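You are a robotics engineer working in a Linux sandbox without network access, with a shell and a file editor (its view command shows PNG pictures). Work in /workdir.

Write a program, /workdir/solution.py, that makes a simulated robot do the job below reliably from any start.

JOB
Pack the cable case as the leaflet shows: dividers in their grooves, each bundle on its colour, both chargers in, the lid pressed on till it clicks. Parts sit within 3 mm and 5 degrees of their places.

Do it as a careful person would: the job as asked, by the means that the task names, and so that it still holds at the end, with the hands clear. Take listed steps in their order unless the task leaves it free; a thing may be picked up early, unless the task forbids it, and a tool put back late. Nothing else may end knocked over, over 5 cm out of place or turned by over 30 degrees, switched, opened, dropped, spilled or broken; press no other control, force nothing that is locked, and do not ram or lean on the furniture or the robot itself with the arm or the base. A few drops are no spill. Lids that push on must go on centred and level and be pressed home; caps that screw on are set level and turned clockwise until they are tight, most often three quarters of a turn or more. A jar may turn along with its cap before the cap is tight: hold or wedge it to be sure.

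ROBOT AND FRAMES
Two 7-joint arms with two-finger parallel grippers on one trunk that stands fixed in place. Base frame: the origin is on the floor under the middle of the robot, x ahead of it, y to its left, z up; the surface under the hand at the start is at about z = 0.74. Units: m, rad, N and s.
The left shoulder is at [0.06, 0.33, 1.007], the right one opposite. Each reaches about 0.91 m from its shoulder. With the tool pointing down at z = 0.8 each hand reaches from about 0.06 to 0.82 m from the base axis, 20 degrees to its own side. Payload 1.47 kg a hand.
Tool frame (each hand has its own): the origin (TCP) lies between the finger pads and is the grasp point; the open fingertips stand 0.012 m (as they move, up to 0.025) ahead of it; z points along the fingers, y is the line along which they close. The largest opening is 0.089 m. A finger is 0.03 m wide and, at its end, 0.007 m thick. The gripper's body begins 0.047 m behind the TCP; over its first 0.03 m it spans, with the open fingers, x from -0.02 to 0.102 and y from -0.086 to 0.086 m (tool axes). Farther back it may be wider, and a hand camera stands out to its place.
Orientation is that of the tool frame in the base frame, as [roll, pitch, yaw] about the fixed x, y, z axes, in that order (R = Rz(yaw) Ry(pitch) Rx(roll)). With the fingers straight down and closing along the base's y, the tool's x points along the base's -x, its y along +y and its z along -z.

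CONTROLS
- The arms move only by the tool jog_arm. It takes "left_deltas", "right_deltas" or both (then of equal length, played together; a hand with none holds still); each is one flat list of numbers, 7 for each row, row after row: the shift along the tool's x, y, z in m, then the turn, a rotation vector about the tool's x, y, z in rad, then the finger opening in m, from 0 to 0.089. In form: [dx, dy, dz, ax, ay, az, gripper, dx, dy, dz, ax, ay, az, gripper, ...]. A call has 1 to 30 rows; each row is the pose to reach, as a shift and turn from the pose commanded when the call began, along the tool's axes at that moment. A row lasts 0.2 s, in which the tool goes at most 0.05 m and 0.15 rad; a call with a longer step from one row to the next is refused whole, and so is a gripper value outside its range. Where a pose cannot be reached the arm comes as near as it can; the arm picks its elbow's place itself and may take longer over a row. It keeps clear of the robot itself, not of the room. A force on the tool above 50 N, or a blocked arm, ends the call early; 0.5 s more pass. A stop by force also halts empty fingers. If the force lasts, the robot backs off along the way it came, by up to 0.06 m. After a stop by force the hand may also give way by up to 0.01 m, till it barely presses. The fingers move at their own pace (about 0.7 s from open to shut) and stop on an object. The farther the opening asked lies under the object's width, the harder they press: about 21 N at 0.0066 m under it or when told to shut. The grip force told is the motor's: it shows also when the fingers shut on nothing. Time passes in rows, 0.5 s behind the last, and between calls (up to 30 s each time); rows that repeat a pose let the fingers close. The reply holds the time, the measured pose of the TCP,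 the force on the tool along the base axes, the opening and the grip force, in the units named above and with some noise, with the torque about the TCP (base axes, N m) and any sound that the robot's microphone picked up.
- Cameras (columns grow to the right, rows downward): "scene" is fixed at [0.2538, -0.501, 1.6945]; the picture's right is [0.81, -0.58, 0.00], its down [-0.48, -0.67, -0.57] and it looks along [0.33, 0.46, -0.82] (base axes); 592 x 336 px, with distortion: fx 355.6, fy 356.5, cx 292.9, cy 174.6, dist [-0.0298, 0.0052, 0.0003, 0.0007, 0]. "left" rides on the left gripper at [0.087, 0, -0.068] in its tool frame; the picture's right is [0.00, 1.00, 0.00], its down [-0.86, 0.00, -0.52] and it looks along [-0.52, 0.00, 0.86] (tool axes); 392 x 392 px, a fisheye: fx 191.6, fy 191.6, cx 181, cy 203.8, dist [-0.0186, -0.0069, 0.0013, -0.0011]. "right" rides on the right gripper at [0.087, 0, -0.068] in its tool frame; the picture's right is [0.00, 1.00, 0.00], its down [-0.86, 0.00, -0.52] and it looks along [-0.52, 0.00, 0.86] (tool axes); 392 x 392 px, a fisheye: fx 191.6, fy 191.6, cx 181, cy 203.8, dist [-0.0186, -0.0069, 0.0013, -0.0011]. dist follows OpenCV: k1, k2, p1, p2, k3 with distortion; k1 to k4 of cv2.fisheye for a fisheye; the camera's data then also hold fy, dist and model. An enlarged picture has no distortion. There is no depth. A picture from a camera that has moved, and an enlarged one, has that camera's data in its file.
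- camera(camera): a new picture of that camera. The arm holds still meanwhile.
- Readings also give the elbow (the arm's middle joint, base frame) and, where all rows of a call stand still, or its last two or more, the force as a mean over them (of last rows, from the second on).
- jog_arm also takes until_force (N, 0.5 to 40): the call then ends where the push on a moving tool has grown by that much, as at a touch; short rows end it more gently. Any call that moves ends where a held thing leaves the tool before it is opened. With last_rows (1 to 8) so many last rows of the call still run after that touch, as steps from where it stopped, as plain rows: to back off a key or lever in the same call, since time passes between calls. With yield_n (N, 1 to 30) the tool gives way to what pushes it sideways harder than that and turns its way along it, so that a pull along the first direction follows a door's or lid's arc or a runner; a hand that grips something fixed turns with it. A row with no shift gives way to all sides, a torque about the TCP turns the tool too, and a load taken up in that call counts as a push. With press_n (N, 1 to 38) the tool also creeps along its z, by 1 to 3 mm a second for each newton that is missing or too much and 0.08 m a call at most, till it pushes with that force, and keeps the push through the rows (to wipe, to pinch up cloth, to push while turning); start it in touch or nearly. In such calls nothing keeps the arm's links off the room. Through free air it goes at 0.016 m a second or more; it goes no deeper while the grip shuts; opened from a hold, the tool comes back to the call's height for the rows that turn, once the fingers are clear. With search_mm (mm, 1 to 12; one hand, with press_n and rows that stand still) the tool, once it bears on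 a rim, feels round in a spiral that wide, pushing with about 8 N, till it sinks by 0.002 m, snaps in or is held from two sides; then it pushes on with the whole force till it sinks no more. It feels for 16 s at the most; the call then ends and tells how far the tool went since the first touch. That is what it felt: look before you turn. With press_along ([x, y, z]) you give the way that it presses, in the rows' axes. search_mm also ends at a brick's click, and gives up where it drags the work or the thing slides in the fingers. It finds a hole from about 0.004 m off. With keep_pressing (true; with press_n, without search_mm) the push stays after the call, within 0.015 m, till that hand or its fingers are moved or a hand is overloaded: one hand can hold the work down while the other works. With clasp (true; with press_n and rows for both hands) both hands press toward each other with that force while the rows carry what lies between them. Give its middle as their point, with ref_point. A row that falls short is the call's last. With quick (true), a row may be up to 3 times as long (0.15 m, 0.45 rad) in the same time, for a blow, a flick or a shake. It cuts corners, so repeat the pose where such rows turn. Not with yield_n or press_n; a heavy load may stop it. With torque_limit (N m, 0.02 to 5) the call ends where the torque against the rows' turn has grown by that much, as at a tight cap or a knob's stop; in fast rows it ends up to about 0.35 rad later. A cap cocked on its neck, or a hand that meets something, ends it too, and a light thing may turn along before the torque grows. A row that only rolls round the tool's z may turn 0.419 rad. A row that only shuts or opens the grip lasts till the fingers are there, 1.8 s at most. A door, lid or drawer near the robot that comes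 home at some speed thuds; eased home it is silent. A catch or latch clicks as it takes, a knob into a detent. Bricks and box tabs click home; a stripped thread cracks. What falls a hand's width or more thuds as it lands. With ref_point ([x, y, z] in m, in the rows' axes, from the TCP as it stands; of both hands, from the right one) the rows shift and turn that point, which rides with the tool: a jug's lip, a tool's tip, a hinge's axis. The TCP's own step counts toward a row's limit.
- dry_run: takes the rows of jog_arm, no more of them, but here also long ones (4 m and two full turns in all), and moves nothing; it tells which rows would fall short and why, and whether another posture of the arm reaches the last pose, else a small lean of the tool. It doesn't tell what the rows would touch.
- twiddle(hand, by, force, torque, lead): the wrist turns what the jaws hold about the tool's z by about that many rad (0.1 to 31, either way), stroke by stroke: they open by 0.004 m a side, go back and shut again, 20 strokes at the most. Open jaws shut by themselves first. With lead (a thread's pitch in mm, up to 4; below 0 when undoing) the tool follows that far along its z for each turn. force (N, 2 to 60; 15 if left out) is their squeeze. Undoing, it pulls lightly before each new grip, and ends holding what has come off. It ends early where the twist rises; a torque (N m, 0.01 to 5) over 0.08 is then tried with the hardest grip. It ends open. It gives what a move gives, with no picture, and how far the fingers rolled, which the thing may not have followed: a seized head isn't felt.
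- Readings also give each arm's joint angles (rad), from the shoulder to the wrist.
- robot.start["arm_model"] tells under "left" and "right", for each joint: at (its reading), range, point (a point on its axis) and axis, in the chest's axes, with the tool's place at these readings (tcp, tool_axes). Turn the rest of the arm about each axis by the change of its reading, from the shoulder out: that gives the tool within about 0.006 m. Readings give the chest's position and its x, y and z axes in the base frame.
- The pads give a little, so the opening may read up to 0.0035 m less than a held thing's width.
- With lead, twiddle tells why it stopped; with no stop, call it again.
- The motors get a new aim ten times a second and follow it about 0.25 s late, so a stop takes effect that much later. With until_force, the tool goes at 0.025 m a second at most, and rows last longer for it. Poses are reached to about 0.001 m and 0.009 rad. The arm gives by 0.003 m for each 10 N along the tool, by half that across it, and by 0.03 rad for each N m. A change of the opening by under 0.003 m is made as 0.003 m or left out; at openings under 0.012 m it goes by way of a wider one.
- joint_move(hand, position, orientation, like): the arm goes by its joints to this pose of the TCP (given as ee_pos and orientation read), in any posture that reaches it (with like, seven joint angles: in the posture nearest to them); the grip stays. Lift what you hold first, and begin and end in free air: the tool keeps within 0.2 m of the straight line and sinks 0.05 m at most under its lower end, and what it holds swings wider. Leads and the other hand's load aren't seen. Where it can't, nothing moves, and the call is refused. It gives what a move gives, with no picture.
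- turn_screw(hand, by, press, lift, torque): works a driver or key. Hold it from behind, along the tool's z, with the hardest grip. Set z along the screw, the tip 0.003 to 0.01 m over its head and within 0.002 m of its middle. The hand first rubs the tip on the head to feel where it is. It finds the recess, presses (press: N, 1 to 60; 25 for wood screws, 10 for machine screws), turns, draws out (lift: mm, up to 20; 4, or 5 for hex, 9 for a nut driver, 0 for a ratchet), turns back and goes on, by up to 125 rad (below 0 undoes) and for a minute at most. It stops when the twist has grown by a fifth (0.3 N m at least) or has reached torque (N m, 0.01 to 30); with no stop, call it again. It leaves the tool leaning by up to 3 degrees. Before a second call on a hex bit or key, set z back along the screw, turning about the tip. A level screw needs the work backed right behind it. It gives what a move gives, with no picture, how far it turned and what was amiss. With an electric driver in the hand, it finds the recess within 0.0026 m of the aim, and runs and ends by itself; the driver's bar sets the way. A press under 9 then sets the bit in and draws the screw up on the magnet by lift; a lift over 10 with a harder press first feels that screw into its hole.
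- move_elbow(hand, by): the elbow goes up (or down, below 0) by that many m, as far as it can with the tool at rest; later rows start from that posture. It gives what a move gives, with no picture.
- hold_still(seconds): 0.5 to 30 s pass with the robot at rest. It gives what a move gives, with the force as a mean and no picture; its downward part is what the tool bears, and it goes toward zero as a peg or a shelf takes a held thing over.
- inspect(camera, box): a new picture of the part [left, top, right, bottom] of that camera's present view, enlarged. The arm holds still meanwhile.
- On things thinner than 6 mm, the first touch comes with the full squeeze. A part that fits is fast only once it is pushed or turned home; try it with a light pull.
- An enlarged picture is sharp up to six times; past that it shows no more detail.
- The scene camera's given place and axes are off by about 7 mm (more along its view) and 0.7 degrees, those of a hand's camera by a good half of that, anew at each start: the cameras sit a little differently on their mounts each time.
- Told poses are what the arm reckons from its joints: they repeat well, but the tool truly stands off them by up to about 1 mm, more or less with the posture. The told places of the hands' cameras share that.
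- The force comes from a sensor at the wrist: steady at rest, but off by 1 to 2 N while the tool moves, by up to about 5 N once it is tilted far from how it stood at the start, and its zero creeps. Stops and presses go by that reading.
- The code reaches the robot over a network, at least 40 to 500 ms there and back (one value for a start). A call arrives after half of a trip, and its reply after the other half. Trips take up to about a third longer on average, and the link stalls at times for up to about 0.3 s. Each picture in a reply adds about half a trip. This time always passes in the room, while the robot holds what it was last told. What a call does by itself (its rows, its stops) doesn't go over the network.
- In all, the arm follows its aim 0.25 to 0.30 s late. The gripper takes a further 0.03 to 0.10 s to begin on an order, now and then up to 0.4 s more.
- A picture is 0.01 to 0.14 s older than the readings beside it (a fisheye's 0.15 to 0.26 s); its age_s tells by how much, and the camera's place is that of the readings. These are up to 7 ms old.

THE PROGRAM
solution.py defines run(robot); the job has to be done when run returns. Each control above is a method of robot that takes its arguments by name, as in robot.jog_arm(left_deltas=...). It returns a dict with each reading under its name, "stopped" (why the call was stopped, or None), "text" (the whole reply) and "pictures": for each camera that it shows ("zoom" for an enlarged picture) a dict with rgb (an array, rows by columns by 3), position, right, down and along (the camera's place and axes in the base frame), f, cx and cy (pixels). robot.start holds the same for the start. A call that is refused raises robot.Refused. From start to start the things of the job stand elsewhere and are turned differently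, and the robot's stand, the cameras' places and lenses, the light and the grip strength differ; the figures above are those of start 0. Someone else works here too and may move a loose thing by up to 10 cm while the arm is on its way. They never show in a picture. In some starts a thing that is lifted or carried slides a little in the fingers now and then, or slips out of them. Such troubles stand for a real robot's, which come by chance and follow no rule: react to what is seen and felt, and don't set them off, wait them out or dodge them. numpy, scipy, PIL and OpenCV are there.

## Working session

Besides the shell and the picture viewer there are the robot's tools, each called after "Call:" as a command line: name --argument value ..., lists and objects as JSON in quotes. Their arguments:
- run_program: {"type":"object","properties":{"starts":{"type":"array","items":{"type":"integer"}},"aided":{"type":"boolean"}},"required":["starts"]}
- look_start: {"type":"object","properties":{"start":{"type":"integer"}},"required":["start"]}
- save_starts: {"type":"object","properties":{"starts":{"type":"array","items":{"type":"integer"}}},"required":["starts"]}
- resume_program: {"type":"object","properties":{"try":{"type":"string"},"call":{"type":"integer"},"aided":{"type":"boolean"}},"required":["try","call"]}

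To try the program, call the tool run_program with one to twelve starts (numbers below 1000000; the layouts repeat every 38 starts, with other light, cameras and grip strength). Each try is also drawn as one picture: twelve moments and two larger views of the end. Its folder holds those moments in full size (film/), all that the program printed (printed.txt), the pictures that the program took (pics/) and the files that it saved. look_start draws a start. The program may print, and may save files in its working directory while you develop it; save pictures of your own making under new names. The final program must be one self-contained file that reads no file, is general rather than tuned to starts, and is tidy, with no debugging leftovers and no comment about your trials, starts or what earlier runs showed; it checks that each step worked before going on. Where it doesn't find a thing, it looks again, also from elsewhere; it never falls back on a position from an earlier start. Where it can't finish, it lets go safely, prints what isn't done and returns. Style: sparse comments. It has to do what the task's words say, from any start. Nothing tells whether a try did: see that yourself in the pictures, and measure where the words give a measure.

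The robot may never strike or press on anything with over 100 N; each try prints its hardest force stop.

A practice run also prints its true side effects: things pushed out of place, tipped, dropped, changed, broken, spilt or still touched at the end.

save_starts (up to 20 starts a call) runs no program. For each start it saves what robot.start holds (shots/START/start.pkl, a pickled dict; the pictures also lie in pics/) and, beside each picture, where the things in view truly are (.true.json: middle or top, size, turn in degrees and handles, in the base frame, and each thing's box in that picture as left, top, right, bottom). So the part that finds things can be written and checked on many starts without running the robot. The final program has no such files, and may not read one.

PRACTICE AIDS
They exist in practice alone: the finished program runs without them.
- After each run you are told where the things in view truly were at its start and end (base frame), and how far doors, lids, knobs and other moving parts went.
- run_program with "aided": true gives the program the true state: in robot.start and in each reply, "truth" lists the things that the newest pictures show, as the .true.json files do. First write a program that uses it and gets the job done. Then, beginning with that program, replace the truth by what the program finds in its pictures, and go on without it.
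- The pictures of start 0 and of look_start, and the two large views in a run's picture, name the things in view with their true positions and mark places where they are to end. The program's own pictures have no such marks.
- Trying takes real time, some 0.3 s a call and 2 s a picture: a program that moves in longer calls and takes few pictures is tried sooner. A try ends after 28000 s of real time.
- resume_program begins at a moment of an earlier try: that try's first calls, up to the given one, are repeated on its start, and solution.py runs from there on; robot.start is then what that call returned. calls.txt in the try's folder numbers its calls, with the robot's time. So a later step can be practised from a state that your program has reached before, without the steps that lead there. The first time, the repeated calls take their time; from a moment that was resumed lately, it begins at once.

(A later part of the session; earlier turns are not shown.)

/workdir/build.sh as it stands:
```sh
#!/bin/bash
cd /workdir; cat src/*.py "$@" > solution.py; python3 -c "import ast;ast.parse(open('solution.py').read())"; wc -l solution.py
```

```bash
cd /workdir && cat src/q_pack.py
```

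```text
# The job.

HELD = (3 * MM, 0.5 * MM, 1.5 * MM, 0.004, 0.03, 0.01)
FACES, EDGES = Jaws(0.016, 0.0015, 0.0045), Jaws(0.042, 0.026, 0.034, slack=0.006)
PLUG, WAIST, COIL = Jaws(0.021, 0.0095, 0.013), Jaws(0.038, 0.015, 0.033), Jaws(0.048, 0.015, 0.036)
SIDES, SIDES_ASKEW = Jaws(0.046, 0.034, 0.038), Jaws(0.052, 0.034, 0.043)
HANDLE, HANDLE_ASKEW = Jaws(0.034, 0.014, 0.018), Jaws(0.046, 0.014, 0.023, slack=0.025)


class Packer(Bench):
    """The steps of the leaflet."""

    def __init__(self, robot):
        super().__init__(robot)
        self.standing = []

    def set_divider(self, groove):
        seat = shift(0, GROOVES[groove], FLOOR)
        if self.retrying:
            self.find_case(self.nearest(place_of(self.case))[0])
        if not (self.retrying and self.is_seated(raised(seat, DIVIDER_TOP))):
            self.insert_divider(self.take_divider(seat))
            if not self.is_seated(raised(seat, DIVIDER_TOP)):
                raise Setback("the divider is not down in its grooves")
        self.outline = case_outline(range(groove, 4))
        self.seated.append(apply(seat, DIVIDER + 2.5 * MM * np.sign(DIVIDER)))

    def examine_divider(self, centre):
        return measure_divider(self.stereo(centre, 0.1), centre, self.off_limits)

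    def loose_dividers(self):
        """Yields the dividers that lie on the case, then those that stand, then those that lie elsewhere."""
        charts = self.survey((0.05, -0.275), 34 * MM, MM)
        for chart in itertools.islice(charts, int(self.retrying)):
            for box, _, _ in divider_blobs(chart, self.off_limits(chart)):
                if (np.abs(apply(inv(self.case), place_of(box))[:2]) < (0.08, 0.165)).all():
                    yield self.examine_divider(place_of(box))
        while self.standing:
            yield self.standing.pop(0)
        for chart in charts:
            self.standing = list(standing_dividers(chart, self.off_limits(chart)))
            while self.standing:
                yield self.standing.pop(0)
            for box, _, _ in divider_blobs(chart, self.off_limits(chart)):
                yield self.examine_divider(place_of(box))

    def take_divider(self, seat):
        def sight(arm, pose):
            return sight_divider(arm.look(apply(pose, (0.03, 0, DIVIDER_TOP)), 0.06), pose, 10 * MM)

        for divider in self.loose_dividers():
            if divider is None:
                continue
            if tilt_of(divider) > 40 * DEG:
                return self.pick_up_divider(divider, seat)
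            if grasp := self.plan(Grasp(divider @ end, hold, seat @ way, FACES)
                                  for hold in pinches(shift(-0.004, 0, 0.013), (0,), (15, 22, 8, 30, 0))
                                  for end in HALF_TURNS for way in HALF_TURNS):
                self.take(grasp, sight)
                return grasp
        raise Setback("no divider was found")

    def pick_up_divider(self, divider, seat):
        """One hand takes a fallen divider by its edges, and the other takes it from there by its faces."""
        def sight(arm, pose):
            upright = upright_of(pose)
            view = arm.look(apply(pose, (0, 0, DIVIDER_TOP / 2)), 0.085)
            seen = refine(view, pose @ inv(upright), plate_outline, 7 * MM, LYING, 0.45)
            return None if seen is None else seen @ upright

        def by_edges(x, yaw, lean=0, roll=0):
            return pinch(shift(x, 0, -3 * MM), yaw, lean * DEG, roll * DEG, DIVIDER_TOP)

        def pairs(plate):
            by_faces = pinch(shift(0.004, 0, 0.013), 0, 15 * DEG)
            for place, end, upright, way in itertools.product(places[:4], HALF_TURNS, UPRIGHTS, HALF_TURNS):
                lying = inv(self.case) @ place @ upright
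                yield (Grasp(plate @ end @ upright, inv(upright) @ by_edges(-0.05, np.pi), lying, EDGES),
                       Grasp(place, by_faces, seat @ way, FACES))

        places = list(self.free_places())
        for _ in range(2):
            upright = upright_of(divider)
            plate = divider @ inv(upright)
            if tilt_of(plate) < 5 * DEG and (grasp := self.turn_over(pairs(plate), sight)):
                return grasp
            holds = [inv(upright) @ by_edges(x, yaw, lean, roll) for lean, roll in itertools.product((0, 8), (0, 5, -5))
                     for x in (0, 0.025, -0.025, 0.05, -0.05) for yaw in (0, np.pi)]
            place = self.set_aside(divider, holds, EDGES, sight, (raised(place @ upright, 2 * MM) for place in places))
            if (divider := self.examine_divider(apply(place, (0, 0, DIVIDER_TOP / 2)))) is None:
                break
        raise Setback("the fallen divider could not be stood up")

    def insert_divider(self, grasp):
        """Puts the end under the camera into its groove, swings the other end in and lowers both."""
        arm, slope, depth = grasp.arm, 4.5 * DEG, 5.5 * MM

        def pose(sunk, tilt, along, side=0.0, swing=0.0):
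            corner = self.case @ grasp.seat @ shift(DIVIDER_END + along, side, RIM - FLOOR - sunk)
            return corner @ turn(z=-swing / (2 * DIVIDER_END)) @ turn(y=tilt) @ shift(-DIVIDER_END) @ grasp.hold

        self.hover(arm, inv(self.case) @ pose(-0.012, slope, 0))
        view = arm.look(apply(grasp.carried, (0.045, 0, DIVIDER_TOP)), 0.04)
        if (seen := sight_divider(view, grasp.carried, 8 * MM)) is None:
            raise Setback("the divider was not seen in the fingers")
        seen = fit([view], seen, divider_outline, (0.2 * MM, MM, 0, 0.002, 0, 0.01), np.array([1.5, 1, 0.8]) * MM)[0]
        grasp.hold, unloaded = inv(seen) @ arm.tool, arm.support
        side = self.probe(arm, lambda side: [pose(sunk, slope, -1.2 * MM, side) for sunk in (-3 * MM, depth)],
                          np.array([0, 0.5, -0.5, 0.1, 1, -1, -0.2, 1.5, -1.5]) * MM)
        tilt = 3.3 * DEG
        for attempt, swing in enumerate(np.array([0, 0.9, -0.9, 1.8, -1.8, 0.9, -0.9, 2.7, -2.7]) * MM):
            along = min(0.2 + 0.25 * attempt, 1.2) * MM
            arm.follow([pose(depth, tilt, along, side, swing)])
            if arm.support < unloaded + 2 and arm.feel(pose(depth, 0, along, side, swing), force=2.5):
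                if arm.support < unloaded + 1.2:
                    break
            tilt = tilt_of(arm.aim @ inv(grasp.hold)) + (arm.support - unloaded - 2.5) * 0.15 * DEG
        else:
            raise Setback("the divider did not find its second groove")
        floor = raised(arm.aim, depth - (RIM - FLOOR))
        arm.feel(raised(floor, 4 * MM), force=6, pace=2.5 * MM)
        arm.feel(raised(floor, -3 * MM), force=6)
        self.release(0.014)
        arm.rise(0.046)

    def lay_bundle(self, colour):
        if not (self.retrying and self.lies_in_lane(colour)):
            self.lower_bundle(self.take_bundle(colour), colour)
        self.centre_bundle(colour)

    def lies_in_lane(self, colour):
        self.find_case(self.nearest(place_of(self.case))[0])
        tip = self.case @ shift(0, LANES[colour], FLOOR) @ shift(*TIPS[colour])
        views = self.stereo(place_of(tip), 0.05)
        tips = [find_tip(view, tip, colour, 11 * MM, 11 * MM)[0] for view in views]
        return all(seen is not None for seen in tips) and abs(crossing(views, tips)[0][2] - tip[2, 3]) < 4 * MM

    def examine_bundle(self, colour, centre):
        return measure_bundle(self.stereo(centre, 0.08), colour, centre, self.off_limits)

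    def take_bundle(self, colour):
        seat, tip = shift(0, LANES[colour], FLOOR), TIPS[colour]

        def by_plug(bundle):
            """Only the fingers' lower corners take the plug, so that they fit into the lane."""
            for lean in np.array([30, 25, 35, 20, 40]) * DEG:
                corner = tip[0] - 0.7 * MM + 0.02 * (lean - 30 * DEG)
                hold = pinch(shift(corner + 0.015 * np.cos(lean), 0.85 * tip[1], tip[2] - 5.9 * MM), 0, lean)
                yield Grasp(bundle, hold, seat, PLUG)

        def sight(arm, pose):
            points = apply(pose, [tip, LOOPS[colour], (0, 0, 0.014)])
            view = arm.look(points[2], 0.072)
            if (trace := trace_bundle(view, colour, points[2], self.off_limits)) is None:
                return None
            seen = bundle_pose(colour, at_height(view, trace[0], points[0, 2]), at_height(view, trace[2], points[1, 2]), pose)
            return seen if distance(seen, pose) < 6 * MM else None

        bundle = first(self.examine_bundle(colour, place_of(box))
                       for chart in self.survey((0.08, 0.31), 16 * MM, 1.3 * MM)
                       for _, box in bundle_blobs(chart, colour, self.off_limits(chart)))
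        for _ in range(4):
            if bundle is None:
                raise Setback(f"the {COLOURS[colour]} bundle was not found")
            upright = tilt_of(bundle) < 45 * DEG
            if upright and (grasp := self.plan(by_plug(bundle))):
                self.take(grasp, sight)
                return grasp
            places = list(itertools.islice((place for place in self.free_places() if self.plan(by_plug(place))), 6))
            topside = shift(z=0.014) @ turn(x=0 if upright else -roll_of(bundle)) @ shift(z=-0.014)
            pairs = ((Grasp(bundle, topside @ pinch(shift(giving, 0, 0.006), np.pi * (giving < 0), 0, 0, 0.03),
                            inv(self.case) @ spot @ inv(topside), COIL),
                      Grasp(place, pinch(shift(taking, 0, 0.006), np.pi * (taking < 0), 0, 0, 0.03),
                            inv(self.case) @ place, COIL))
                     for giving, taking in ((0.036, -0.022), (-0.024, 0.034)) for spot in places[:2] for place in places)
            if not upright and (grasp := self.turn_over(pairs, sight)):
                self.put_down(place := grasp.thing)
            else:
                holds = [topside @ hold for x in (0.0055, 0.034, -0.024)
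                         for hold in pinches(shift(x, 0, 0.007), (0, np.pi), (0, 10, 20, 30), ROLLS)]
                place = self.set_aside(bundle, holds, WAIST, sight, (place @ inv(topside) for place in places))
            bundle = self.examine_bundle(colour, apply(place, (0, 0, 0.014)))
        raise Setback("the bundle does not come to lie well")

    def lower_bundle(self, grasp, colour):
        arm, tip = grasp.arm, TIPS[colour]
        beside = np.clip(LANES[colour] + 0.092 * np.sign(arm.shoulder[1]), -0.15, 0.22)
        arm.carry(self.case @ shift(0, beside, RIM + 0.014) @ grasp.hold)
        carried = grasp.carried
        view = arm.look(apply(carried, (0, 0, 0.015)), 0.068)
        chart = Chart(view, carried @ shift(z=0.015), 0.08, 0.04, 0.7 * MM)
        blob, _ = next(bundle_blobs(chart, colour, ~chart.within(carried, 0.075, 0.032)), (None, None))
        if blob is None:
            raise Setback("the bundle was not seen in the fingers")
        seen = bundle_pose(colour, apply(carried, tip), chart.middle(blob & (chart.x > 2 * MM)))
        note('bundle', change_of(inv(carried) @ seen)[[0, 1, 5]] * 1000)
        hold = inv(seen) @ arm.tool
        corner, back = apply(hold, [(-0.015, 0, 0.025), (-0.015, 0, 0.008)])
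        squeeze = corner[1] - np.clip(corner[1], -0.8 * MM, 0.8 * MM)
        goal = (grasp.seat @ shift(0.015 + np.clip(-0.063 - back[0], 0, 2 * MM), 0, 0.5 * MM)
                @ turn(z=squeeze / 0.063) @ shift(-0.015) @ hold)
        self.hover(arm, raised(goal, 0.046))
        self.probe(arm, lambda offset: [self.case @ shift(*offset, z) @ goal for z in (0.036, 0.009)],
                   np.array([(0, 0), (0.8, 0), (0.5, 0.8), (0.5, -0.8), (1.6, 0)]) * MM)
        arm.feel(raised(arm.aim, -0.009), force=6)
        self.release(arm.opening + 2.6 * MM)
        arm.rise(0.016, pace=4 * MM)
        arm.gap = 0.03
        arm.rise(0.03)

    def centre_bundle(self, colour):
        """Looks at a bundle in its lane and, where it is off its place, slides it there under the fingertips."""
        seat = shift(0, LANES[colour], FLOOR)
        for _ in range(4):
            arm = self.nearest(apply(self.case, place_of(seat)))[0]
            self.use(arm)
            arm.gap = 0.0
            above = arm.vantage(apply(self.case @ seat, TIPS[colour] / 2), 0.15, 11 * DEG)
            view = self.hover(arm, inv(self.case) @ above)
            tip, _ = find_tip(view, self.case @ seat @ shift(*TIPS[colour]), colour, 11 * MM, 11 * MM)
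            if tip is None:
                raise Setback("the bundle is not in its lane")
            error = (apply(inv(self.case @ seat), tip) - TIPS[colour]) * (1, 0.3, 0)
            note('lane', colour, error * 1000)
            if norm(error) < 1.9 * MM:
                return
            arm, _ = self.poke(seat @ shift(0.005, 0, 0.026), 4)
            arm.move(shift(*self.case[:3, :3] @ -error) @ arm.aim, pace=MM)
            arm.rise(0.035)
        raise Setback("the bundle does not stay on its place")

    def seat_charger(self, pocket):
        seat = shift(0, BAY, FLOOR) @ HALF_TURNS[pocket] @ shift(-0.0393)
        if self.retrying:
            self.find_case(self.nearest(place_of(self.case))[0])
        if not (self.retrying and self.is_seated(raised(seat, CHARGER_TOP))):
            self.lower_charger(self.take_charger(seat))
            if not self.is_seated(raised(seat, CHARGER_TOP)):
                raise Setback("the charger is not down in its pocket")
        self.seated = [apply(seat, CHARGER + 3 * MM * np.sign(CHARGER))]

    def take_charger(self, seat):
        def holds(leans, rolls=(0,), x=0.001):
            return pinches(shift(x, 0, 0.012), (0, np.pi), leans, rolls, 0.036)

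        def plan(charger, leans=(0, 10, 20)):
            return self.plan(Grasp(charger, hold, seat, SIDES) for hold in holds(leans))

        def examine(centre):
            return measure_charger(self.stereo(centre, 0.06), centre, self.off_limits)

        def sight(arm, pose):
            view = arm.look(apply(pose, (0, 0, 0.012)), 0.05)
            return refine(view, pose, charger_outline, 7 * MM, (3 * MM, 3 * MM, MM, 0.03, 0.03, 0.05), 0.6)

        charger = first(examine(place_of(box)) for chart in self.survey((0.05, -0.275), 16 * MM, 1.5 * MM)
                        for box in charger_blobs(chart, self.off_limits(chart)))
        for _ in range(3):
            if charger is None:
                raise Setback("no charger was found")
            if grasp := plan(charger):
                self.take(grasp, sight)
                return grasp
            askew = [hold for x in (0.001, 0.016, -0.014) for hold in holds((0, 10, 20, 30), ROLLS, x)]
            places = (place for place in self.free_places() if plan(place, (0,)))
            charger = examine(apply(self.set_aside(charger, askew, SIDES_ASKEW, sight, places), (0, 0, 0.016)))
        raise Setback("the charger does not come to lie well")

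    def lower_charger(self, grasp):
        arm = grasp.arm
        self.hover(arm, raised(grasp.seat @ grasp.hold, 0.04))
        view = arm.look(apply(grasp.carried, (0, 0, 0.012)), 0.045)
        seen = refine(view, grasp.carried, charger_outline, 2 * MM, HELD, 0.5)
        if seen is None:
            raise Setback("the charger was not seen in the fingers")
        grasp.hold = inv(seen) @ arm.tool
        goal = self.case @ grasp.seat @ grasp.hold
        arm.move(raised(goal, 0.036))
        arm.feel(raised(goal, 0.021), pace=3 * MM)
        offsets = np.array([(0, 0), (0, 0.6), (0, -0.6), (0.8, 0), (-0.8, 0), (0.8, 1), (-0.8, -1), (0.8, -1), (-0.8, 1)])
        self.probe(arm, lambda offset: [shift(*offset, z) @ goal for z in (0.02, 3 * MM)], offsets * MM)
        arm.feel(raised(arm.aim, -7 * MM), force=4)
        width = arm.opening
        for slack in (1.7, 2.0, 2.3):
            arm.grip(0.0)
            arm.grip(width + slack * MM)
            if arm.squeeze < 1.5:
                break
        self.grasp = None
        arm.rise(0.016, pace=3 * MM)
        arm.gap = 0.046
        arm.rise(0.03)

    def take_lid(self):
        seat, handle = shift(z=RIM) @ turn(z=np.pi / 2), shift(z=LID_TOP + 2 * MM)

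        def plan(lid, leans=(10, 0, 20, 30)):
            ways = [way for way in HALF_TURNS if lid[:3, 0] @ (self.case @ seat @ way)[:3, 0] > -0.1]
            return self.plan(Grasp(lid @ end, hold, seat @ way @ end, HANDLE)
                             for hold in pinches(handle, (0,), leans) for end in HALF_TURNS for way in ways)

        def sight(arm, pose):
            view = arm.look()
            seen = refine(view, raised(pose, arm.height - pose[2, 3]), lid_outline, 10 * MM, LYING, 0.5)
            return seen if seen is not None and fit([view], seen, lid_ends, (0,) * 6, [1.5 * MM])[2] > 0.25 else None

        def set_aside(lid, sight):
            way = np.sign(lid[:3, 0] @ self.case[:3, 1])
            places = [self.origin @ shift(0.166, y) @ turn(z=way * np.pi / 2) for y in (0, 0.11, -0.11, 0.16, -0.16)]
            holds = pinches(handle, (0, np.pi), (10, 0, 20, 30, 40), ROLLS)
            return self.set_aside(lid, holds, HANDLE_ASKEW, sight, (place for place in places if plan(place, (10, 20))))

        lost, self.lost = self.lost, None
        if lost is not None and apply(inv(self.case), place_of(lost))[0] < 0.148:
            set_aside(level((*lost[:2, 3], self.case[2, 3] + 0.014), yaw_of(lost)), lambda arm, pose: pose)
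        for _ in range(2):
            lid = first(lid for chart in self.survey((0.15, 0), LID_TOP, 2 * MM)
                        for lid in lid_blobs(chart, self.off_limits(chart) | over_case(chart, self.case)))
            if lid is None:
                raise Setback("the lid was not found")
            if grasp := plan(lid):
                self.take(grasp, sight)
                return grasp
            set_aside(lid, sight)
        raise Setback("the lid does not come to lie well")

    def fit_lid(self):
        """Hooks the lid over one corner of the case, lays it down and presses. Returns whether it clicked."""
        grasp = self.take_lid()
        arm = grasp.arm
        arm.move(raised(grasp.tool, 0.012))
        seen = refine(arm.look(), grasp.carried, lid_outline, 2 * MM, (3 * MM, MM, MM, 0.05, 0.01, 0.01), 0.45)
        if seen is None:
            raise Setback("the lid was not seen in the fingers")
        grasp.hold = inv(seen) @ arm.tool

        def pose(sunk, tilt, gap):
            corner = grasp.seat @ shift(*LID_HALF + gap, -sunk)
            return corner @ turn(-3 * DEG * tilt, 1.2 * DEG * tilt) @ shift(*-LID_HALF) @ grasp.hold

        self.hover(arm, pose(-0.025, 0, 0))
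        depth = 4.5 * MM
        self.probe(arm, lambda gap: [self.case @ pose(sunk, 1, gap) for sunk in (-4 * MM, depth)], (2.5 * MM, 4 * MM))
        self.probe(arm, lambda gap: [self.case @ pose(depth, tilt, gap) for tilt in (1, 0)],
                   np.array([-1.2, -2, -3]) * MM, force=4)
        top = arm.aim
        for travel in (0.012, 0.02, 0.028):
            arm.feel(raised(top, -travel), force=35, pace=2 * MM)
            if clicked := arm.heard_click():
                break
        arm.follow([arm.tool])
        self.release(HANDLE.gap)
        arm.rise(0.06)
        return clicked

    def press_lid(self):
        for y in (0.06, -0.06, 0.12, -0.12):
            arm, _ = self.poke(shift(0, y, RIM + 4 * MM), 36)
            clicked = arm.heard_click()
            arm.rise(0.07)
            if clicked:
                return
        raise Setback("the lid did not click")

    def close_lid(self):
        if not self.persist(self.fit_lid):
            self.persist(self.press_lid, tries=2)

    def review(self):
        """Where something has fallen, it may have shifted the bundles."""
        self.seated = []
        if self.lost is not None:
            for colour in range(5):
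                self.persist(self.centre_bundle, colour)
        self.lost = None

    def pack(self):
        self.prepare()
        for groove in reversed(range(4)):
            self.persist(self.set_divider, groove)
        self.outline, self.seated, self.lost = case_outline(range(4), patches=False), [], None
        for colour in reversed(range(5)):
            self.persist(self.lay_bundle, colour)
        self.review()
        for pocket in range(2):
            self.persist(self.seat_charger, pocket)
        self.review()
        self.close_lid()
        for arm in self.arms:
            arm.travel(arm.home)
```

```bash
cd /workdir && cat src/c_divider.py src/d_bundle.py src/e_charger.py src/f_lid.py dev/rec.py dev/run.py dev/load.py dev/tr.sh
```

```text
# A divider. Its origin is the middle of its lower edge; x runs along it.

DIVIDER_END, DIVIDER_TOP = 66.5 * MM, 31 * MM
DIVIDER = corners((-DIVIDER_END - 0.2 * MM, -1.7 * MM, 0), (DIVIDER_END + 0.2 * MM, 1.7 * MM, DIVIDER_TOP))
# Seen as a plate, its origin is its middle and z stands on its face. UPRIGHTS lead from there to either edge.
PLATE = corners(*np.outer((-1, 1), (DIVIDER_END + 0.2 * MM, DIVIDER_TOP / 2, 1.7 * MM)))
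UPRIGHTS = [turn(x=way * np.pi / 2) @ shift(z=-DIVIDER_TOP / 2) for way in (1, -1)]


def plate_outline(view, pose):
    return silhouette(view, pose, PLATE, BLUISH, 2 * MM)


def divider_outline(view, pose):
    return silhouette(view, pose, DIVIDER, BLUISH, 1.3 * MM)


def divider_blobs(chart, ignore):
    """The boxes round the long white patches of a chart."""
    white = whiteness(chart.rgb) * (chart.seen & ~ignore)
    bright = cv2.dilate(white, np.ones((round(36 * MM / chart.pitch) | 1,) * 2))
    ridge = white - cv2.morphologyEx(white, cv2.MORPH_OPEN, np.ones((round(50 * MM / chart.pitch) | 1,) * 2))
    for blob in chart.blobs((white > 0.62 * bright) & (ridge > 0.5 * chart.view.rgb.mean()), 200e-6):
        pose, length, width = chart.box(blob)
        if 108 * MM < length < 160 * MM and width < 48 * MM:
            yield pose, length, width


def standing_dividers(chart, ignore):
    """The poses of the standing dividers in a chart drawn at the height of their tops."""
    for pose, length, width in divider_blobs(chart, ignore):
        if 122 * MM < length < 150 * MM and width < 22 * MM:
            away = -np.sign(apply(inv(pose), chart.view.eye)[1])
            yield pose @ shift(0, away * max(width / 2 - 2.5 * MM, 0), -DIVIDER_TOP)


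def upright_of(divider):
    """The one of the UPRIGHTS that leads to this divider's pose from a plate that faces up."""
    return UPRIGHTS[int(divider[2, 1] < 0)]


def measure_divider(views, centre, ignore):
    """The pose of a divider that stands or lies anyhow, from two views of a point near it, or None."""
    ends = []
    for view in views:
        chart = Chart(view, shift(*centre), 0.11, 0.11, 0.8 * MM)
        blob = min(divider_blobs(chart, ignore(chart)), key=lambda blob: norm(place_of(blob[0]) - centre), default=None)
        if blob is None:
            return None
        ends.append(apply(blob[0], np.outer((-0.5, 0.5), (blob[1], 0, 0))))
    if np.diff(ends[0], axis=0)[0] @ np.diff(ends[1], axis=0)[0] < 0:
        ends[1] = ends[1][::-1]
    first, last = (crossing(views, points)[0] for points in zip(*ends))
    middle = sighting(first, last) @ shift(norm(last - first) / 2)
    guesses = [middle @ turn(x=roll * DEG) for roll in (0, 25, -25, 50, -50, 90)]
    guesses += [raised(middle @ turn(x=roll * DEG), -0.012) for roll in (70, 90, 110)]
    spread, reaches = (4 * MM, 4 * MM, 4 * MM, 0.25, 0.06, 0.06), np.array([5, 4, 3, 2, 1.5, 1, 0.8]) * MM
    plate, _, share = max((fit(views, guess, plate_outline, spread, reaches) for guess in guesses), key=lambda r: r[2])
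    if abs(np.sin(roll_of(plate))) < 0.15:
        plate = plate @ turn(x=-roll_of(plate))
    return min((plate @ upright for upright in UPRIGHTS), key=tilt_of) if share > 0.5 else None


def sight_divider(view, pose, reach):
    """A standing divider's pose from its top, seen from just above, or None. The end at +x sets its x."""
    chart = Chart(view, pose @ shift(z=DIVIDER_TOP), DIVIDER_END - reach, reach, 0.25 * MM)
    white = whiteness(chart.rgb) * chart.seen
    ridge = white - cv2.morphologyEx(white, cv2.MORPH_OPEN, np.ones((1, 41)))
    rows = (ridge.max(1) > 0.25 * view.rgb.mean()) & (chart.x[:, 0] > 0.015)
    if rows.sum() < 60:
        return None
    weights = np.clip(ridge / ridge.max(1, keepdims=True).clip(1) - 0.4, 0, 0.2)[rows]
    slope, side, _, _ = theilslopes((weights * chart.y[rows]).sum(1) / weights.sum(1), chart.x[rows, 0], method="joint")
    pose = pose @ level((0, side, 0), slope)
    chart = Chart(view, pose @ shift(DIVIDER_END - 5 * MM, 0, DIVIDER_TOP), reach + 5 * MM, 0.9 * MM, 0.1 * MM)
    profile = gaussian_filter1d(whiteness(chart.rgb).mean(1), 2)
    fall = np.argmax(profile < 0.72 * np.minimum(profile[:30].mean(), np.roll(profile, 25)))
    if fall < 30 or abs(slope) > 0.15:
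        return None
    end = fall - 10 + np.argmin(np.gradient(profile)[fall - 10:fall + 10])
    return pose @ shift(chart.x[end, 0] - 5 * MM)


# A bundle. Its origin is the middle of its underside; the small plug lies on top at the -x end.
# By colour: the middles of the plug's tip and of the far loop.

TIPS = np.array([(-52.9, side, 23.4) for side in (-3.2, 0.5, 2.3, 1.7, -2.1)]) * MM
LOOPS = np.array([(28.9, -1.2, 15), (29.0, 0.7, 15), (28.7, 0.8, 15), (30.1, 0.4, 15), (28.1, -0.4, 15)]) * MM


def bundle_blobs(chart, colour, ignore):
    """The bundle-sized patches of a colour, each with its box."""
    chroma = np.ptp(chart.rgb, axis=2) * (colour_mask(chart.rgb, colour) & chart.seen & ~ignore)
    mask = chroma > 0.45 * np.sort(chroma, axis=None)[-round(200e-6 / chart.pitch**2)]
    for blob in chart.blobs(chart.clean(chart.clean(mask, 3 * MM, 1.3 * MM), 9 * chart.pitch), 900e-6):
        blob = binary_fill_holes(blob)
        pose, length, width = chart.box(blob)
        if 75 * MM < length < 135 * MM and 18 * MM < width < 52 * MM:
            yield blob, pose


def find_tip(view, pose, colour, reach_x, reach_y):
    """The plug's metal tip near a pose whose x points into the plug: its middle and its contrast."""
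    chart = Chart(view, pose, reach_x + 12 * MM, reach_y + 12 * MM, 0.33 * MM)
    white = np.log(whiteness(chart.rgb) + 25)
    white[~chart.seen] = np.percentile(white, 10)
    inside = chart.average(white, 0, 0, 4.5 * MM, 5.5 * MM)
    around = np.max([chart.average(white, *np.array(box) * MM)
                     for box in ((0, 7.5, 5, 2), (0, -7.5, 5, 2), (-7.5, 0, 2, 6), (7.5, 0, 3, 6))], axis=0)
    body = chart.average(colour_mask(chart.rgb, colour) & chart.seen, 9 * MM, 0, 6 * MM, 7 * MM)
    score = (inside - around) * np.minimum(2 * body, 1) * chart.within(pose, reach_x, reach_y)
    best = np.unravel_index(score.argmax(), score.shape)
    if score[best] < 0.15:
        return None, 0.0
    near = chart.within(shift(*chart.points[best] - place_of(pose)) @ pose, 6 * MM, 6.5 * MM)
    return chart.middle(near & (white > 0.5 * (inside + around)[best])), score[best]


def trace_bundle(view, colour, centre, ignore):
    """A bundle near a point as one view shows it: its plug's tip and the middles of its two loops."""
    chart = Chart(view, shift(*centre), 0.1, 0.1, 0.7 * MM)
    for blob, box in sorted(bundle_blobs(chart, colour, ignore(chart)), key=lambda pair: distance(pair[1], chart.pose)):
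        ends = [box, box @ turn(z=np.pi)]
        tips = [find_tip(view, end @ shift(-0.056, 0, 0.006), colour, 12 * MM, 16 * MM) for end in ends]
        end, (tip, _) = max(zip(ends, tips), key=lambda pair: pair[1][1])
        if tip is not None:
            loops = [chart.middle(blob & chart.within(end @ shift(x), half, 0.03))
                     for x, half in ((-0.02, 0.022), (0.05, 0.048))]
            return tip, *loops
    return None


def bundle_pose(colour, tip, loop, guess=np.eye(4)):
    """The pose of a bundle with its plug's tip and its far loop at these places, and the roll of the guess."""
    return sighting(tip, loop) @ inv(sighting(*apply(guess, [TIPS[colour], LOOPS[colour]]))) @ guess


def measure_bundle(views, colour, centre, ignore):
    """A bundle's pose from two views of a point near it, or None. Its roll is told in quarter turns."""
    traces = [trace_bundle(view, colour, centre, ignore) for view in views]
    if any(trace is None for trace in traces):
        return None
    (tip, miss), (near, _), (far, _) = (crossing(views, points) for points in zip(*traces))
    if miss > 2.5 * MM or abs(norm(far - tip) - 0.083) > 0.009:
        return None
    axis = level((near + far) / 2, np.arctan2(*(far - near)[1::-1]))
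    _, side, rise = apply(inv(axis), tip) - (0, 0, near[2] - far[2])
    if rise > -2 * MM and abs(side) < max(rise, 0) + 6 * MM:
        return bundle_pose(colour, tip, far)
    return bundle_pose(colour, tip, far, turn(x=np.pi if -rise > abs(side) else -np.sign(side) * np.pi / 2))


# A charger. Its origin is the middle of its body's underside; the prongs point along x.

CHARGER_TOP = 23 * MM
CHARGER = np.vstack([
    corners(-half, half) + (0, 0, 11.5 * MM)
    for half in np.array([(21, 15.5, 9), (18.5, 18, 8.5), (18.5, 15, 11.5)]) * MM
])


def charger_outline(view, pose):
    return silhouette(view, pose, CHARGER, BLUISH, 2.5 * MM)


def charger_blobs(chart, ignore):
    white = cv2.medianBlur(whiteness(chart.rgb), 3) * (chart.seen & ~ignore)
    mask = white > 0.6 * np.sort(white, axis=None)[-round(500e-6 / chart.pitch**2)]
    for blob in chart.blobs(chart.clean(mask, 3 * MM, 12 * MM), 700e-6):
        pose, length, width = chart.box(blob)
        if 30 * MM < length < 62 * MM and 24 * MM < width < 56 * MM:
            yield pose


def prong_contrast(view, pose):
    chart = Chart(view, pose @ shift(0.031, 0, 0.013), 4 * MM, 14 * MM, 0.25 * MM)
    profile = chart.rgb.mean(0)
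    ridge = np.minimum(*(norm(profile - np.roll(profile, side, 0), axis=1) for side in (-10, 10)))
    ridge = np.minimum(ridge, np.roll(ridge, -51))[np.abs(chart.y[0] + 6.35 * MM) < 3.5 * MM]
    return ridge.max() / view.rgb.mean()


def measure_charger(views, centre, ignore):
    """A charger's pose from two views of a point near it, or None."""
    boxes = []
    for view in views:
        chart = Chart(view, shift(*centre), 0.07, 0.07, MM)
        blobs = charger_blobs(chart, ignore(chart))
        boxes.append(min(blobs, key=lambda box: norm(place_of(box) - centre), default=None))
        if boxes[-1] is None:
            return None
    x, y, z = crossing(views, [place_of(box) for box in boxes])[0]
    guesses = [level((x, y, np.clip(z - centre[2], -0.01, 0.01) + centre[2] - 0.016), yaw_of(boxes[0]) + k * np.pi / 2)
               for k in range(2)]
    spread, reaches = (4 * MM, 4 * MM, 5 * MM, 0.15, 0.15, 0.15), np.array([5, 4, 3, 2, 1.5, 1, 0.8]) * MM
    pose, _, share = max((fit(views, guess, charger_outline, spread, reaches) for guess in guesses), key=lambda r: r[2])
    ends = [pose, pose @ turn(z=np.pi)]
    contrasts = [sum(prong_contrast(view, end) for view in views) for end in ends]
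    return ends[np.argmax(contrasts)] if share > 0.55 and max(contrasts) > 2 * min(contrasts) else None


# The lid. Its origin is the middle of its lower edge; its handle runs along x.

LID_HALF, LID_TOP = np.array([158.5, 73.5]) * MM, 11.5 * MM
LID = corners((*-LID_HALF, 0), (*LID_HALF, LID_TOP))


def lid_outline(view, pose):
    return silhouette(view, pose, LID, BLUISH, 5 * MM)


def lid_ends(view, pose):
    edges = lid_outline(view, pose)
    return edges[np.abs(edges[:, 4]) > 0.7]


def lid_blobs(chart, ignore):
    """The poses of the lid-sized grey patches of a chart, the best fitting first."""
    rgb, found = cv2.blur(chart.rgb, (5, 5)), []
    greyness = whiteness(rgb) / (rgb.max(2) + 1)
    for least in np.arange(0.4, 0.9, 0.025):
        for blob in chart.blobs(chart.clean((greyness > least) & ~ignore, 0, 40 * MM), 0.02):
            pose, length, width = chart.box(blob)
            if (misfit := norm((length, width) - 2 * LID_HALF)) < 0.06:
                found.append((misfit, pose @ shift(z=-LID_TOP)))
    for _, pose in sorted(found, key=lambda pair: pair[0])[:3]:
        pose = slide_to_edges(chart.view, pose, lid_outline, 0.045, 0.1, 4.5 * MM)
        if (pose := refine(chart.view, pose, lid_outline, 7 * MM, LYING, 0.35)) is not None:
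            yield pose


import pickle, sys, traceback
np.set_printoptions(precision=2, suppress=True, linewidth=200)
class Recorder:
    def __init__(s, robot):
        s.r, s.start, s.Refused, s.log, s.last, s.n, s.arms, s.tag = robot, robot.start, robot.Refused, [], robot.start, 0, {}, None
    def __getattr__(s, name):
        def call(**kw):
            s.n += 1
            r = getattr(s.r, name)(**kw); s.last = {**s.last, **r}
            if name in ('camera', 'inspect'):
                h = kw['camera']; p = dict(r['pictures']['zoom' if name == 'inspect' else h])
                p['rgb'] = cv2.imencode('.png', p['rgb'])[1]
                stack = [f.name for f in traceback.extract_stack()[:-1]]
                e = dict(n=s.n, side=h, pic=p, stack=stack[stack.index('run') + 1:] if 'run' in stack else stack, truth=r.get('truth'), clock=s.last['clock'], tag=s.tag)
                if h != 'scene':
                    T = s.arms[h].tool
                    e.update(tool=T, opening=s.arms[h].opening, mount=s.arms[h].mount, height=getattr(s.arms[h], 'height', None), case=s.job.case)
                s.log.append(e)
            return r
        return call
    def things(s, name): return [t for t in s.last['truth'] if t['name'] == name]
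    def dump(s): pickle.dump(s.log, open('log.pkl', 'wb'))
    def attach(s, job):
        s.job = job; s.arms = {a.side: a for a in job.arms}
class Watch(Recorder):
    """Logs the true state: slides in the hand, stops, results."""
    ref = None
    def __getattr__(s, name):
        inner = Recorder.__getattr__(s, name)
        def call(**kw):
            r = inner(**kw); g = s.job.grasp if 'job' in s.__dict__ else None
            if name in ('jog_arm', 'joint_move'):
                h = kw.get('hand') or ('left' if 'left_deltas' in kw else 'right')
                T = shift(*r[h + '_ee_pos']); T[:3, :3] = Rotation.from_euler('xyz', r[h + '_orientation']).as_matrix()
                heard = [l for l in r['text'].split('\n') if 'heard' in l]
                s.trace.write(f"{s.n} t{r['clock']} {[f.name for f in traceback.extract_stack()[:-1] if f.name not in ('follow','call','persist','pack','run','<module>')][-3:]} {h} {(apply(inv(s.job.case), place_of(T)) * 1000).round(1) if s.job.case is not None else ''} F{r[h + '_force']} el{r[h + '_elbow'][1]:.2f},{r[h + '_joint angles'][2]:.1f} op{r[h + '_opening']} g{r[h + '_grip_force']} {(r['stopped'] or '').replace('the force on the tool changed by as much as was asked','TOUCH').split(';')[0]} {heard or ''}\n")
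                if r['stopped'] and 'as much as was asked' not in r['stopped']: print('  #', s.n, r['stopped'][:90])
                extra = [l for l in r['text'].split('\n') if l.split(':')[0] not in r and 'heard' not in l and 'stopped' not in l]
                if extra: s.trace.write(f'      X {extra}\n')
                if heard and 'snap' not in heard[0]: print('  #', s.n, heard)
                if g and r.get('truth'):
                    c = apply(T @ inv(g.hold), (0, 0, 0.013)); t = min([t for t in r['truth'] if 'yaw' in t] or [dict(centre=(0,0,0),name='',yaw=0,tilt=0)], key=lambda t: norm(c - t['centre']) + (t['name'] in ('cable case', 'green work board')))
                    p = apply(inv(T), t['centre']) * 1000
                    s.trace.write(f"      {t['name']} in tool {p.round(1)} yaw {t['yaw']} tilt {t['tilt']}\n")
                    if s.ref is None or s.ref[0] is not g: s.ref = [g, p, 0]
                    s.ref[2] += 1
                    if norm(p - s.ref[1]) > 4.6:
                        if s.ref[2] > 1: print('  # slid', s.n, t['name'], (p - s.ref[1]).round(0), 'tilt', t['tilt'], 'op', r[h + '_opening'])
                        s.ref[1] = p
            return r
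        return call
def verdict(truth):
    """Errors of the parts from their places, in the true case's frame."""
    c = [t for t in truth if t['name'] == 'cable case']
    if not c: c = [t for t in truth if t['name'] == 'case lid']
    if not c: return 'no case'
    c = c[0]; yaw = (c['yaw'] + 180) % 180 - 90; C = level((*c['centre'][:2], 0.748), np.radians(yaw)); out = []
    for t in truth:
        if 'yaw' not in t: continue
        p = apply(inv(C), t['centre']) * 1000; a = t['yaw'] - yaw
        if abs(p[0]) > 75 or abs(p[1]) > 160: continue
        if t['name'] == 'case divider': d = p - (0, GROOVES[np.abs(GROOVES * 1000 - p[1]).argmin()] * 1000, 19.5); a = (a + 90) % 180 - 90
        elif t['name'] == 'cable bundle': d = p - (0, LANES[np.abs(LANES * 1000 - p[1]).argmin()] * 1000, 17)
        elif t['name'] == 'travel charger': d = p - (31 * np.sign(p[0]), BAY * 1000, 15.3); a = (a - 90 * np.sign(p[0]) + 180) % 360 - 180
        elif t['name'] == 'case lid': d = p - (0, 0, 43); a = a % 180 - 90
        else: continue
        out.append(f"{t['name'].split()[1][:3]}({d[0]:.0f},{d[1]:.0f},{d[2]:.0f},{a:.0f},t{t['tilt']})" + ('!!' if norm(d) > 2.9 or abs(a) > 4 or t['tilt'] > 4 else '') if norm(d) > 2.2 or abs(a) > 3 or t['tilt'] > 3 else '')
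    return f"{len(out)}: " + ' '.join(filter(None, out)).replace('-0,', '0,')
def note(*a): W.trace.write('   note ' + ' '.join(map(str, a)) + '\n')
def run(robot):
    global W
    W = R = Watch(robot); R.trace = open('trace.txt', 'w'); job = Packer(R); R.attach(job)
    probe = job.probe
    rec = job.recover
    def recover(*a): print('  # at', R.n); return rec(*a)
    job.recover = recover
    def counted(arm, stroke, offsets, force=3.0):
        n = R.n; r = probe(arm, stroke, offsets, force); R.trace.write(f'   probe {(R.n - n) // 2}\n'); R.probes.append((R.n - n) // 2); return r
    job.probe = counted; R.probes = []
    try: MAIN(job, R)
    except Setback as e: print('GAVE UP', e)
    finally:
        R.dump(); R.trace.close(); print('probes', ''.join(map(str, R.probes)))
        if R.last.get('truth'): print(verdict(R.r.camera(camera='scene')['truth']))
def MAIN(job, R): job.pack()
import pickle,json,time,glob,sys,os
for _f in sorted(glob.glob('/workdir/src/*.py')): exec(compile(open(_f).read(),_f,'exec'))
from PIL import Image
np.set_printoptions(precision=2,suppress=True,linewidth=200)
def things(s):
    T=json.load(open(f'/workdir/shots/{s}/pics/000_scene.true.json'))['things']
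    for h in('left','right'):
        for t in json.load(open(f'/workdir/shots/{s}/pics/000_{h}.true.json'))['things']:
            if not any(u['centre']==t['centre'] for u in T): T.append(t)
    return T
def show(im,name='/tmp/a.png'): Image.fromarray(np.clip(im,0,255).astype(np.uint8)).save(name)
def sheet(ims,cols,name='/tmp/a.png'):
    h=max(i.shape[0] for i in ims); w=max(i.shape[1] for i in ims); out=np.zeros((h*((len(ims)+cols-1)//cols),w*cols,3),np.uint8)
    for k,i in enumerate(ims): out[k//cols*h:k//cols*h+i.shape[0],k%cols*w:k%cols*w+i.shape[1]]=np.clip(i,0,255)
    show(out,name)
def log(run):
    L=pickle.load(open(glob.glob(f'/workdir/runs/{run}*/log.pkl')[0],'rb'))
    for e in L:
        e['pic']['rgb']=cv2.imdecode(e['pic']['rgb'],1); e['kind']=e['tag'][0] if isinstance(e['tag'],tuple) else e['tag']
    return L
NOMINAL=frame((0.08655,0,-0.068),[(0,1,0),(-0.8557,0,-0.5174),(-0.5174,0,0.8557)])
def view_of(e,mount=None):
    m=e['mount'] if mount is None else mount
    return View(e['pic'],e['tool'],e['opening'],m if norm(m[:3,3])>0.05 else NOMINAL@m)
def lit(im,g=0.7): return (255*(np.clip(im,0,255)/255)**g).astype(np.uint8)
def label(im,t): im=im.copy(); cv2.putText(im,str(t),(2,12),0,0.42,(255,255,0)); return im
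def dots(im,uv,c=(255,0,255),k=1):
    for u in uv: cv2.circle(im,tuple(int(round((a+.5)*k-.5)) for a in u),0,c,-1)
    return im
RUNS=['020_start%d'%s for s in (4,8,12,23,27,29,35,66,70)]
def true_pose(t,d=0): return level((*t['centre'][:2],t['centre'][2]-t['size'][2]/2),np.radians(t['yaw']+d))
#!/bin/bash
# tr.sh run from to
awk -v a=$2 -v b=$3 '/^[0-9]/{n=$1} n>=a && n<=b' $(ls -d /workdir/runs/$1 2>/dev/null || ls -d /workdir/runs/$1* | head -1)/trace.txt | sed -e "s/[\']//g" -e 's/stopped in row/row/' -e 's/ (\(left\|right\) hand)//' -e 's/\[[a-zA-Z_]*, \([a-z_]*\), \([a-z_]*\)\]/\1.\2/' | awk '/^[0-9]/{printf "\n%s",$0;next}{sub(/^ +(case |cable |travel )?/," | ");sub(/in tool /,"");printf "%s",$0}END{print ""}' | tr -s ' ' | cut -c1-200
```

```bash
cd /workdir && ./build.sh dev/rec.py dev/run.py
```

```text
1788 solution.py
```

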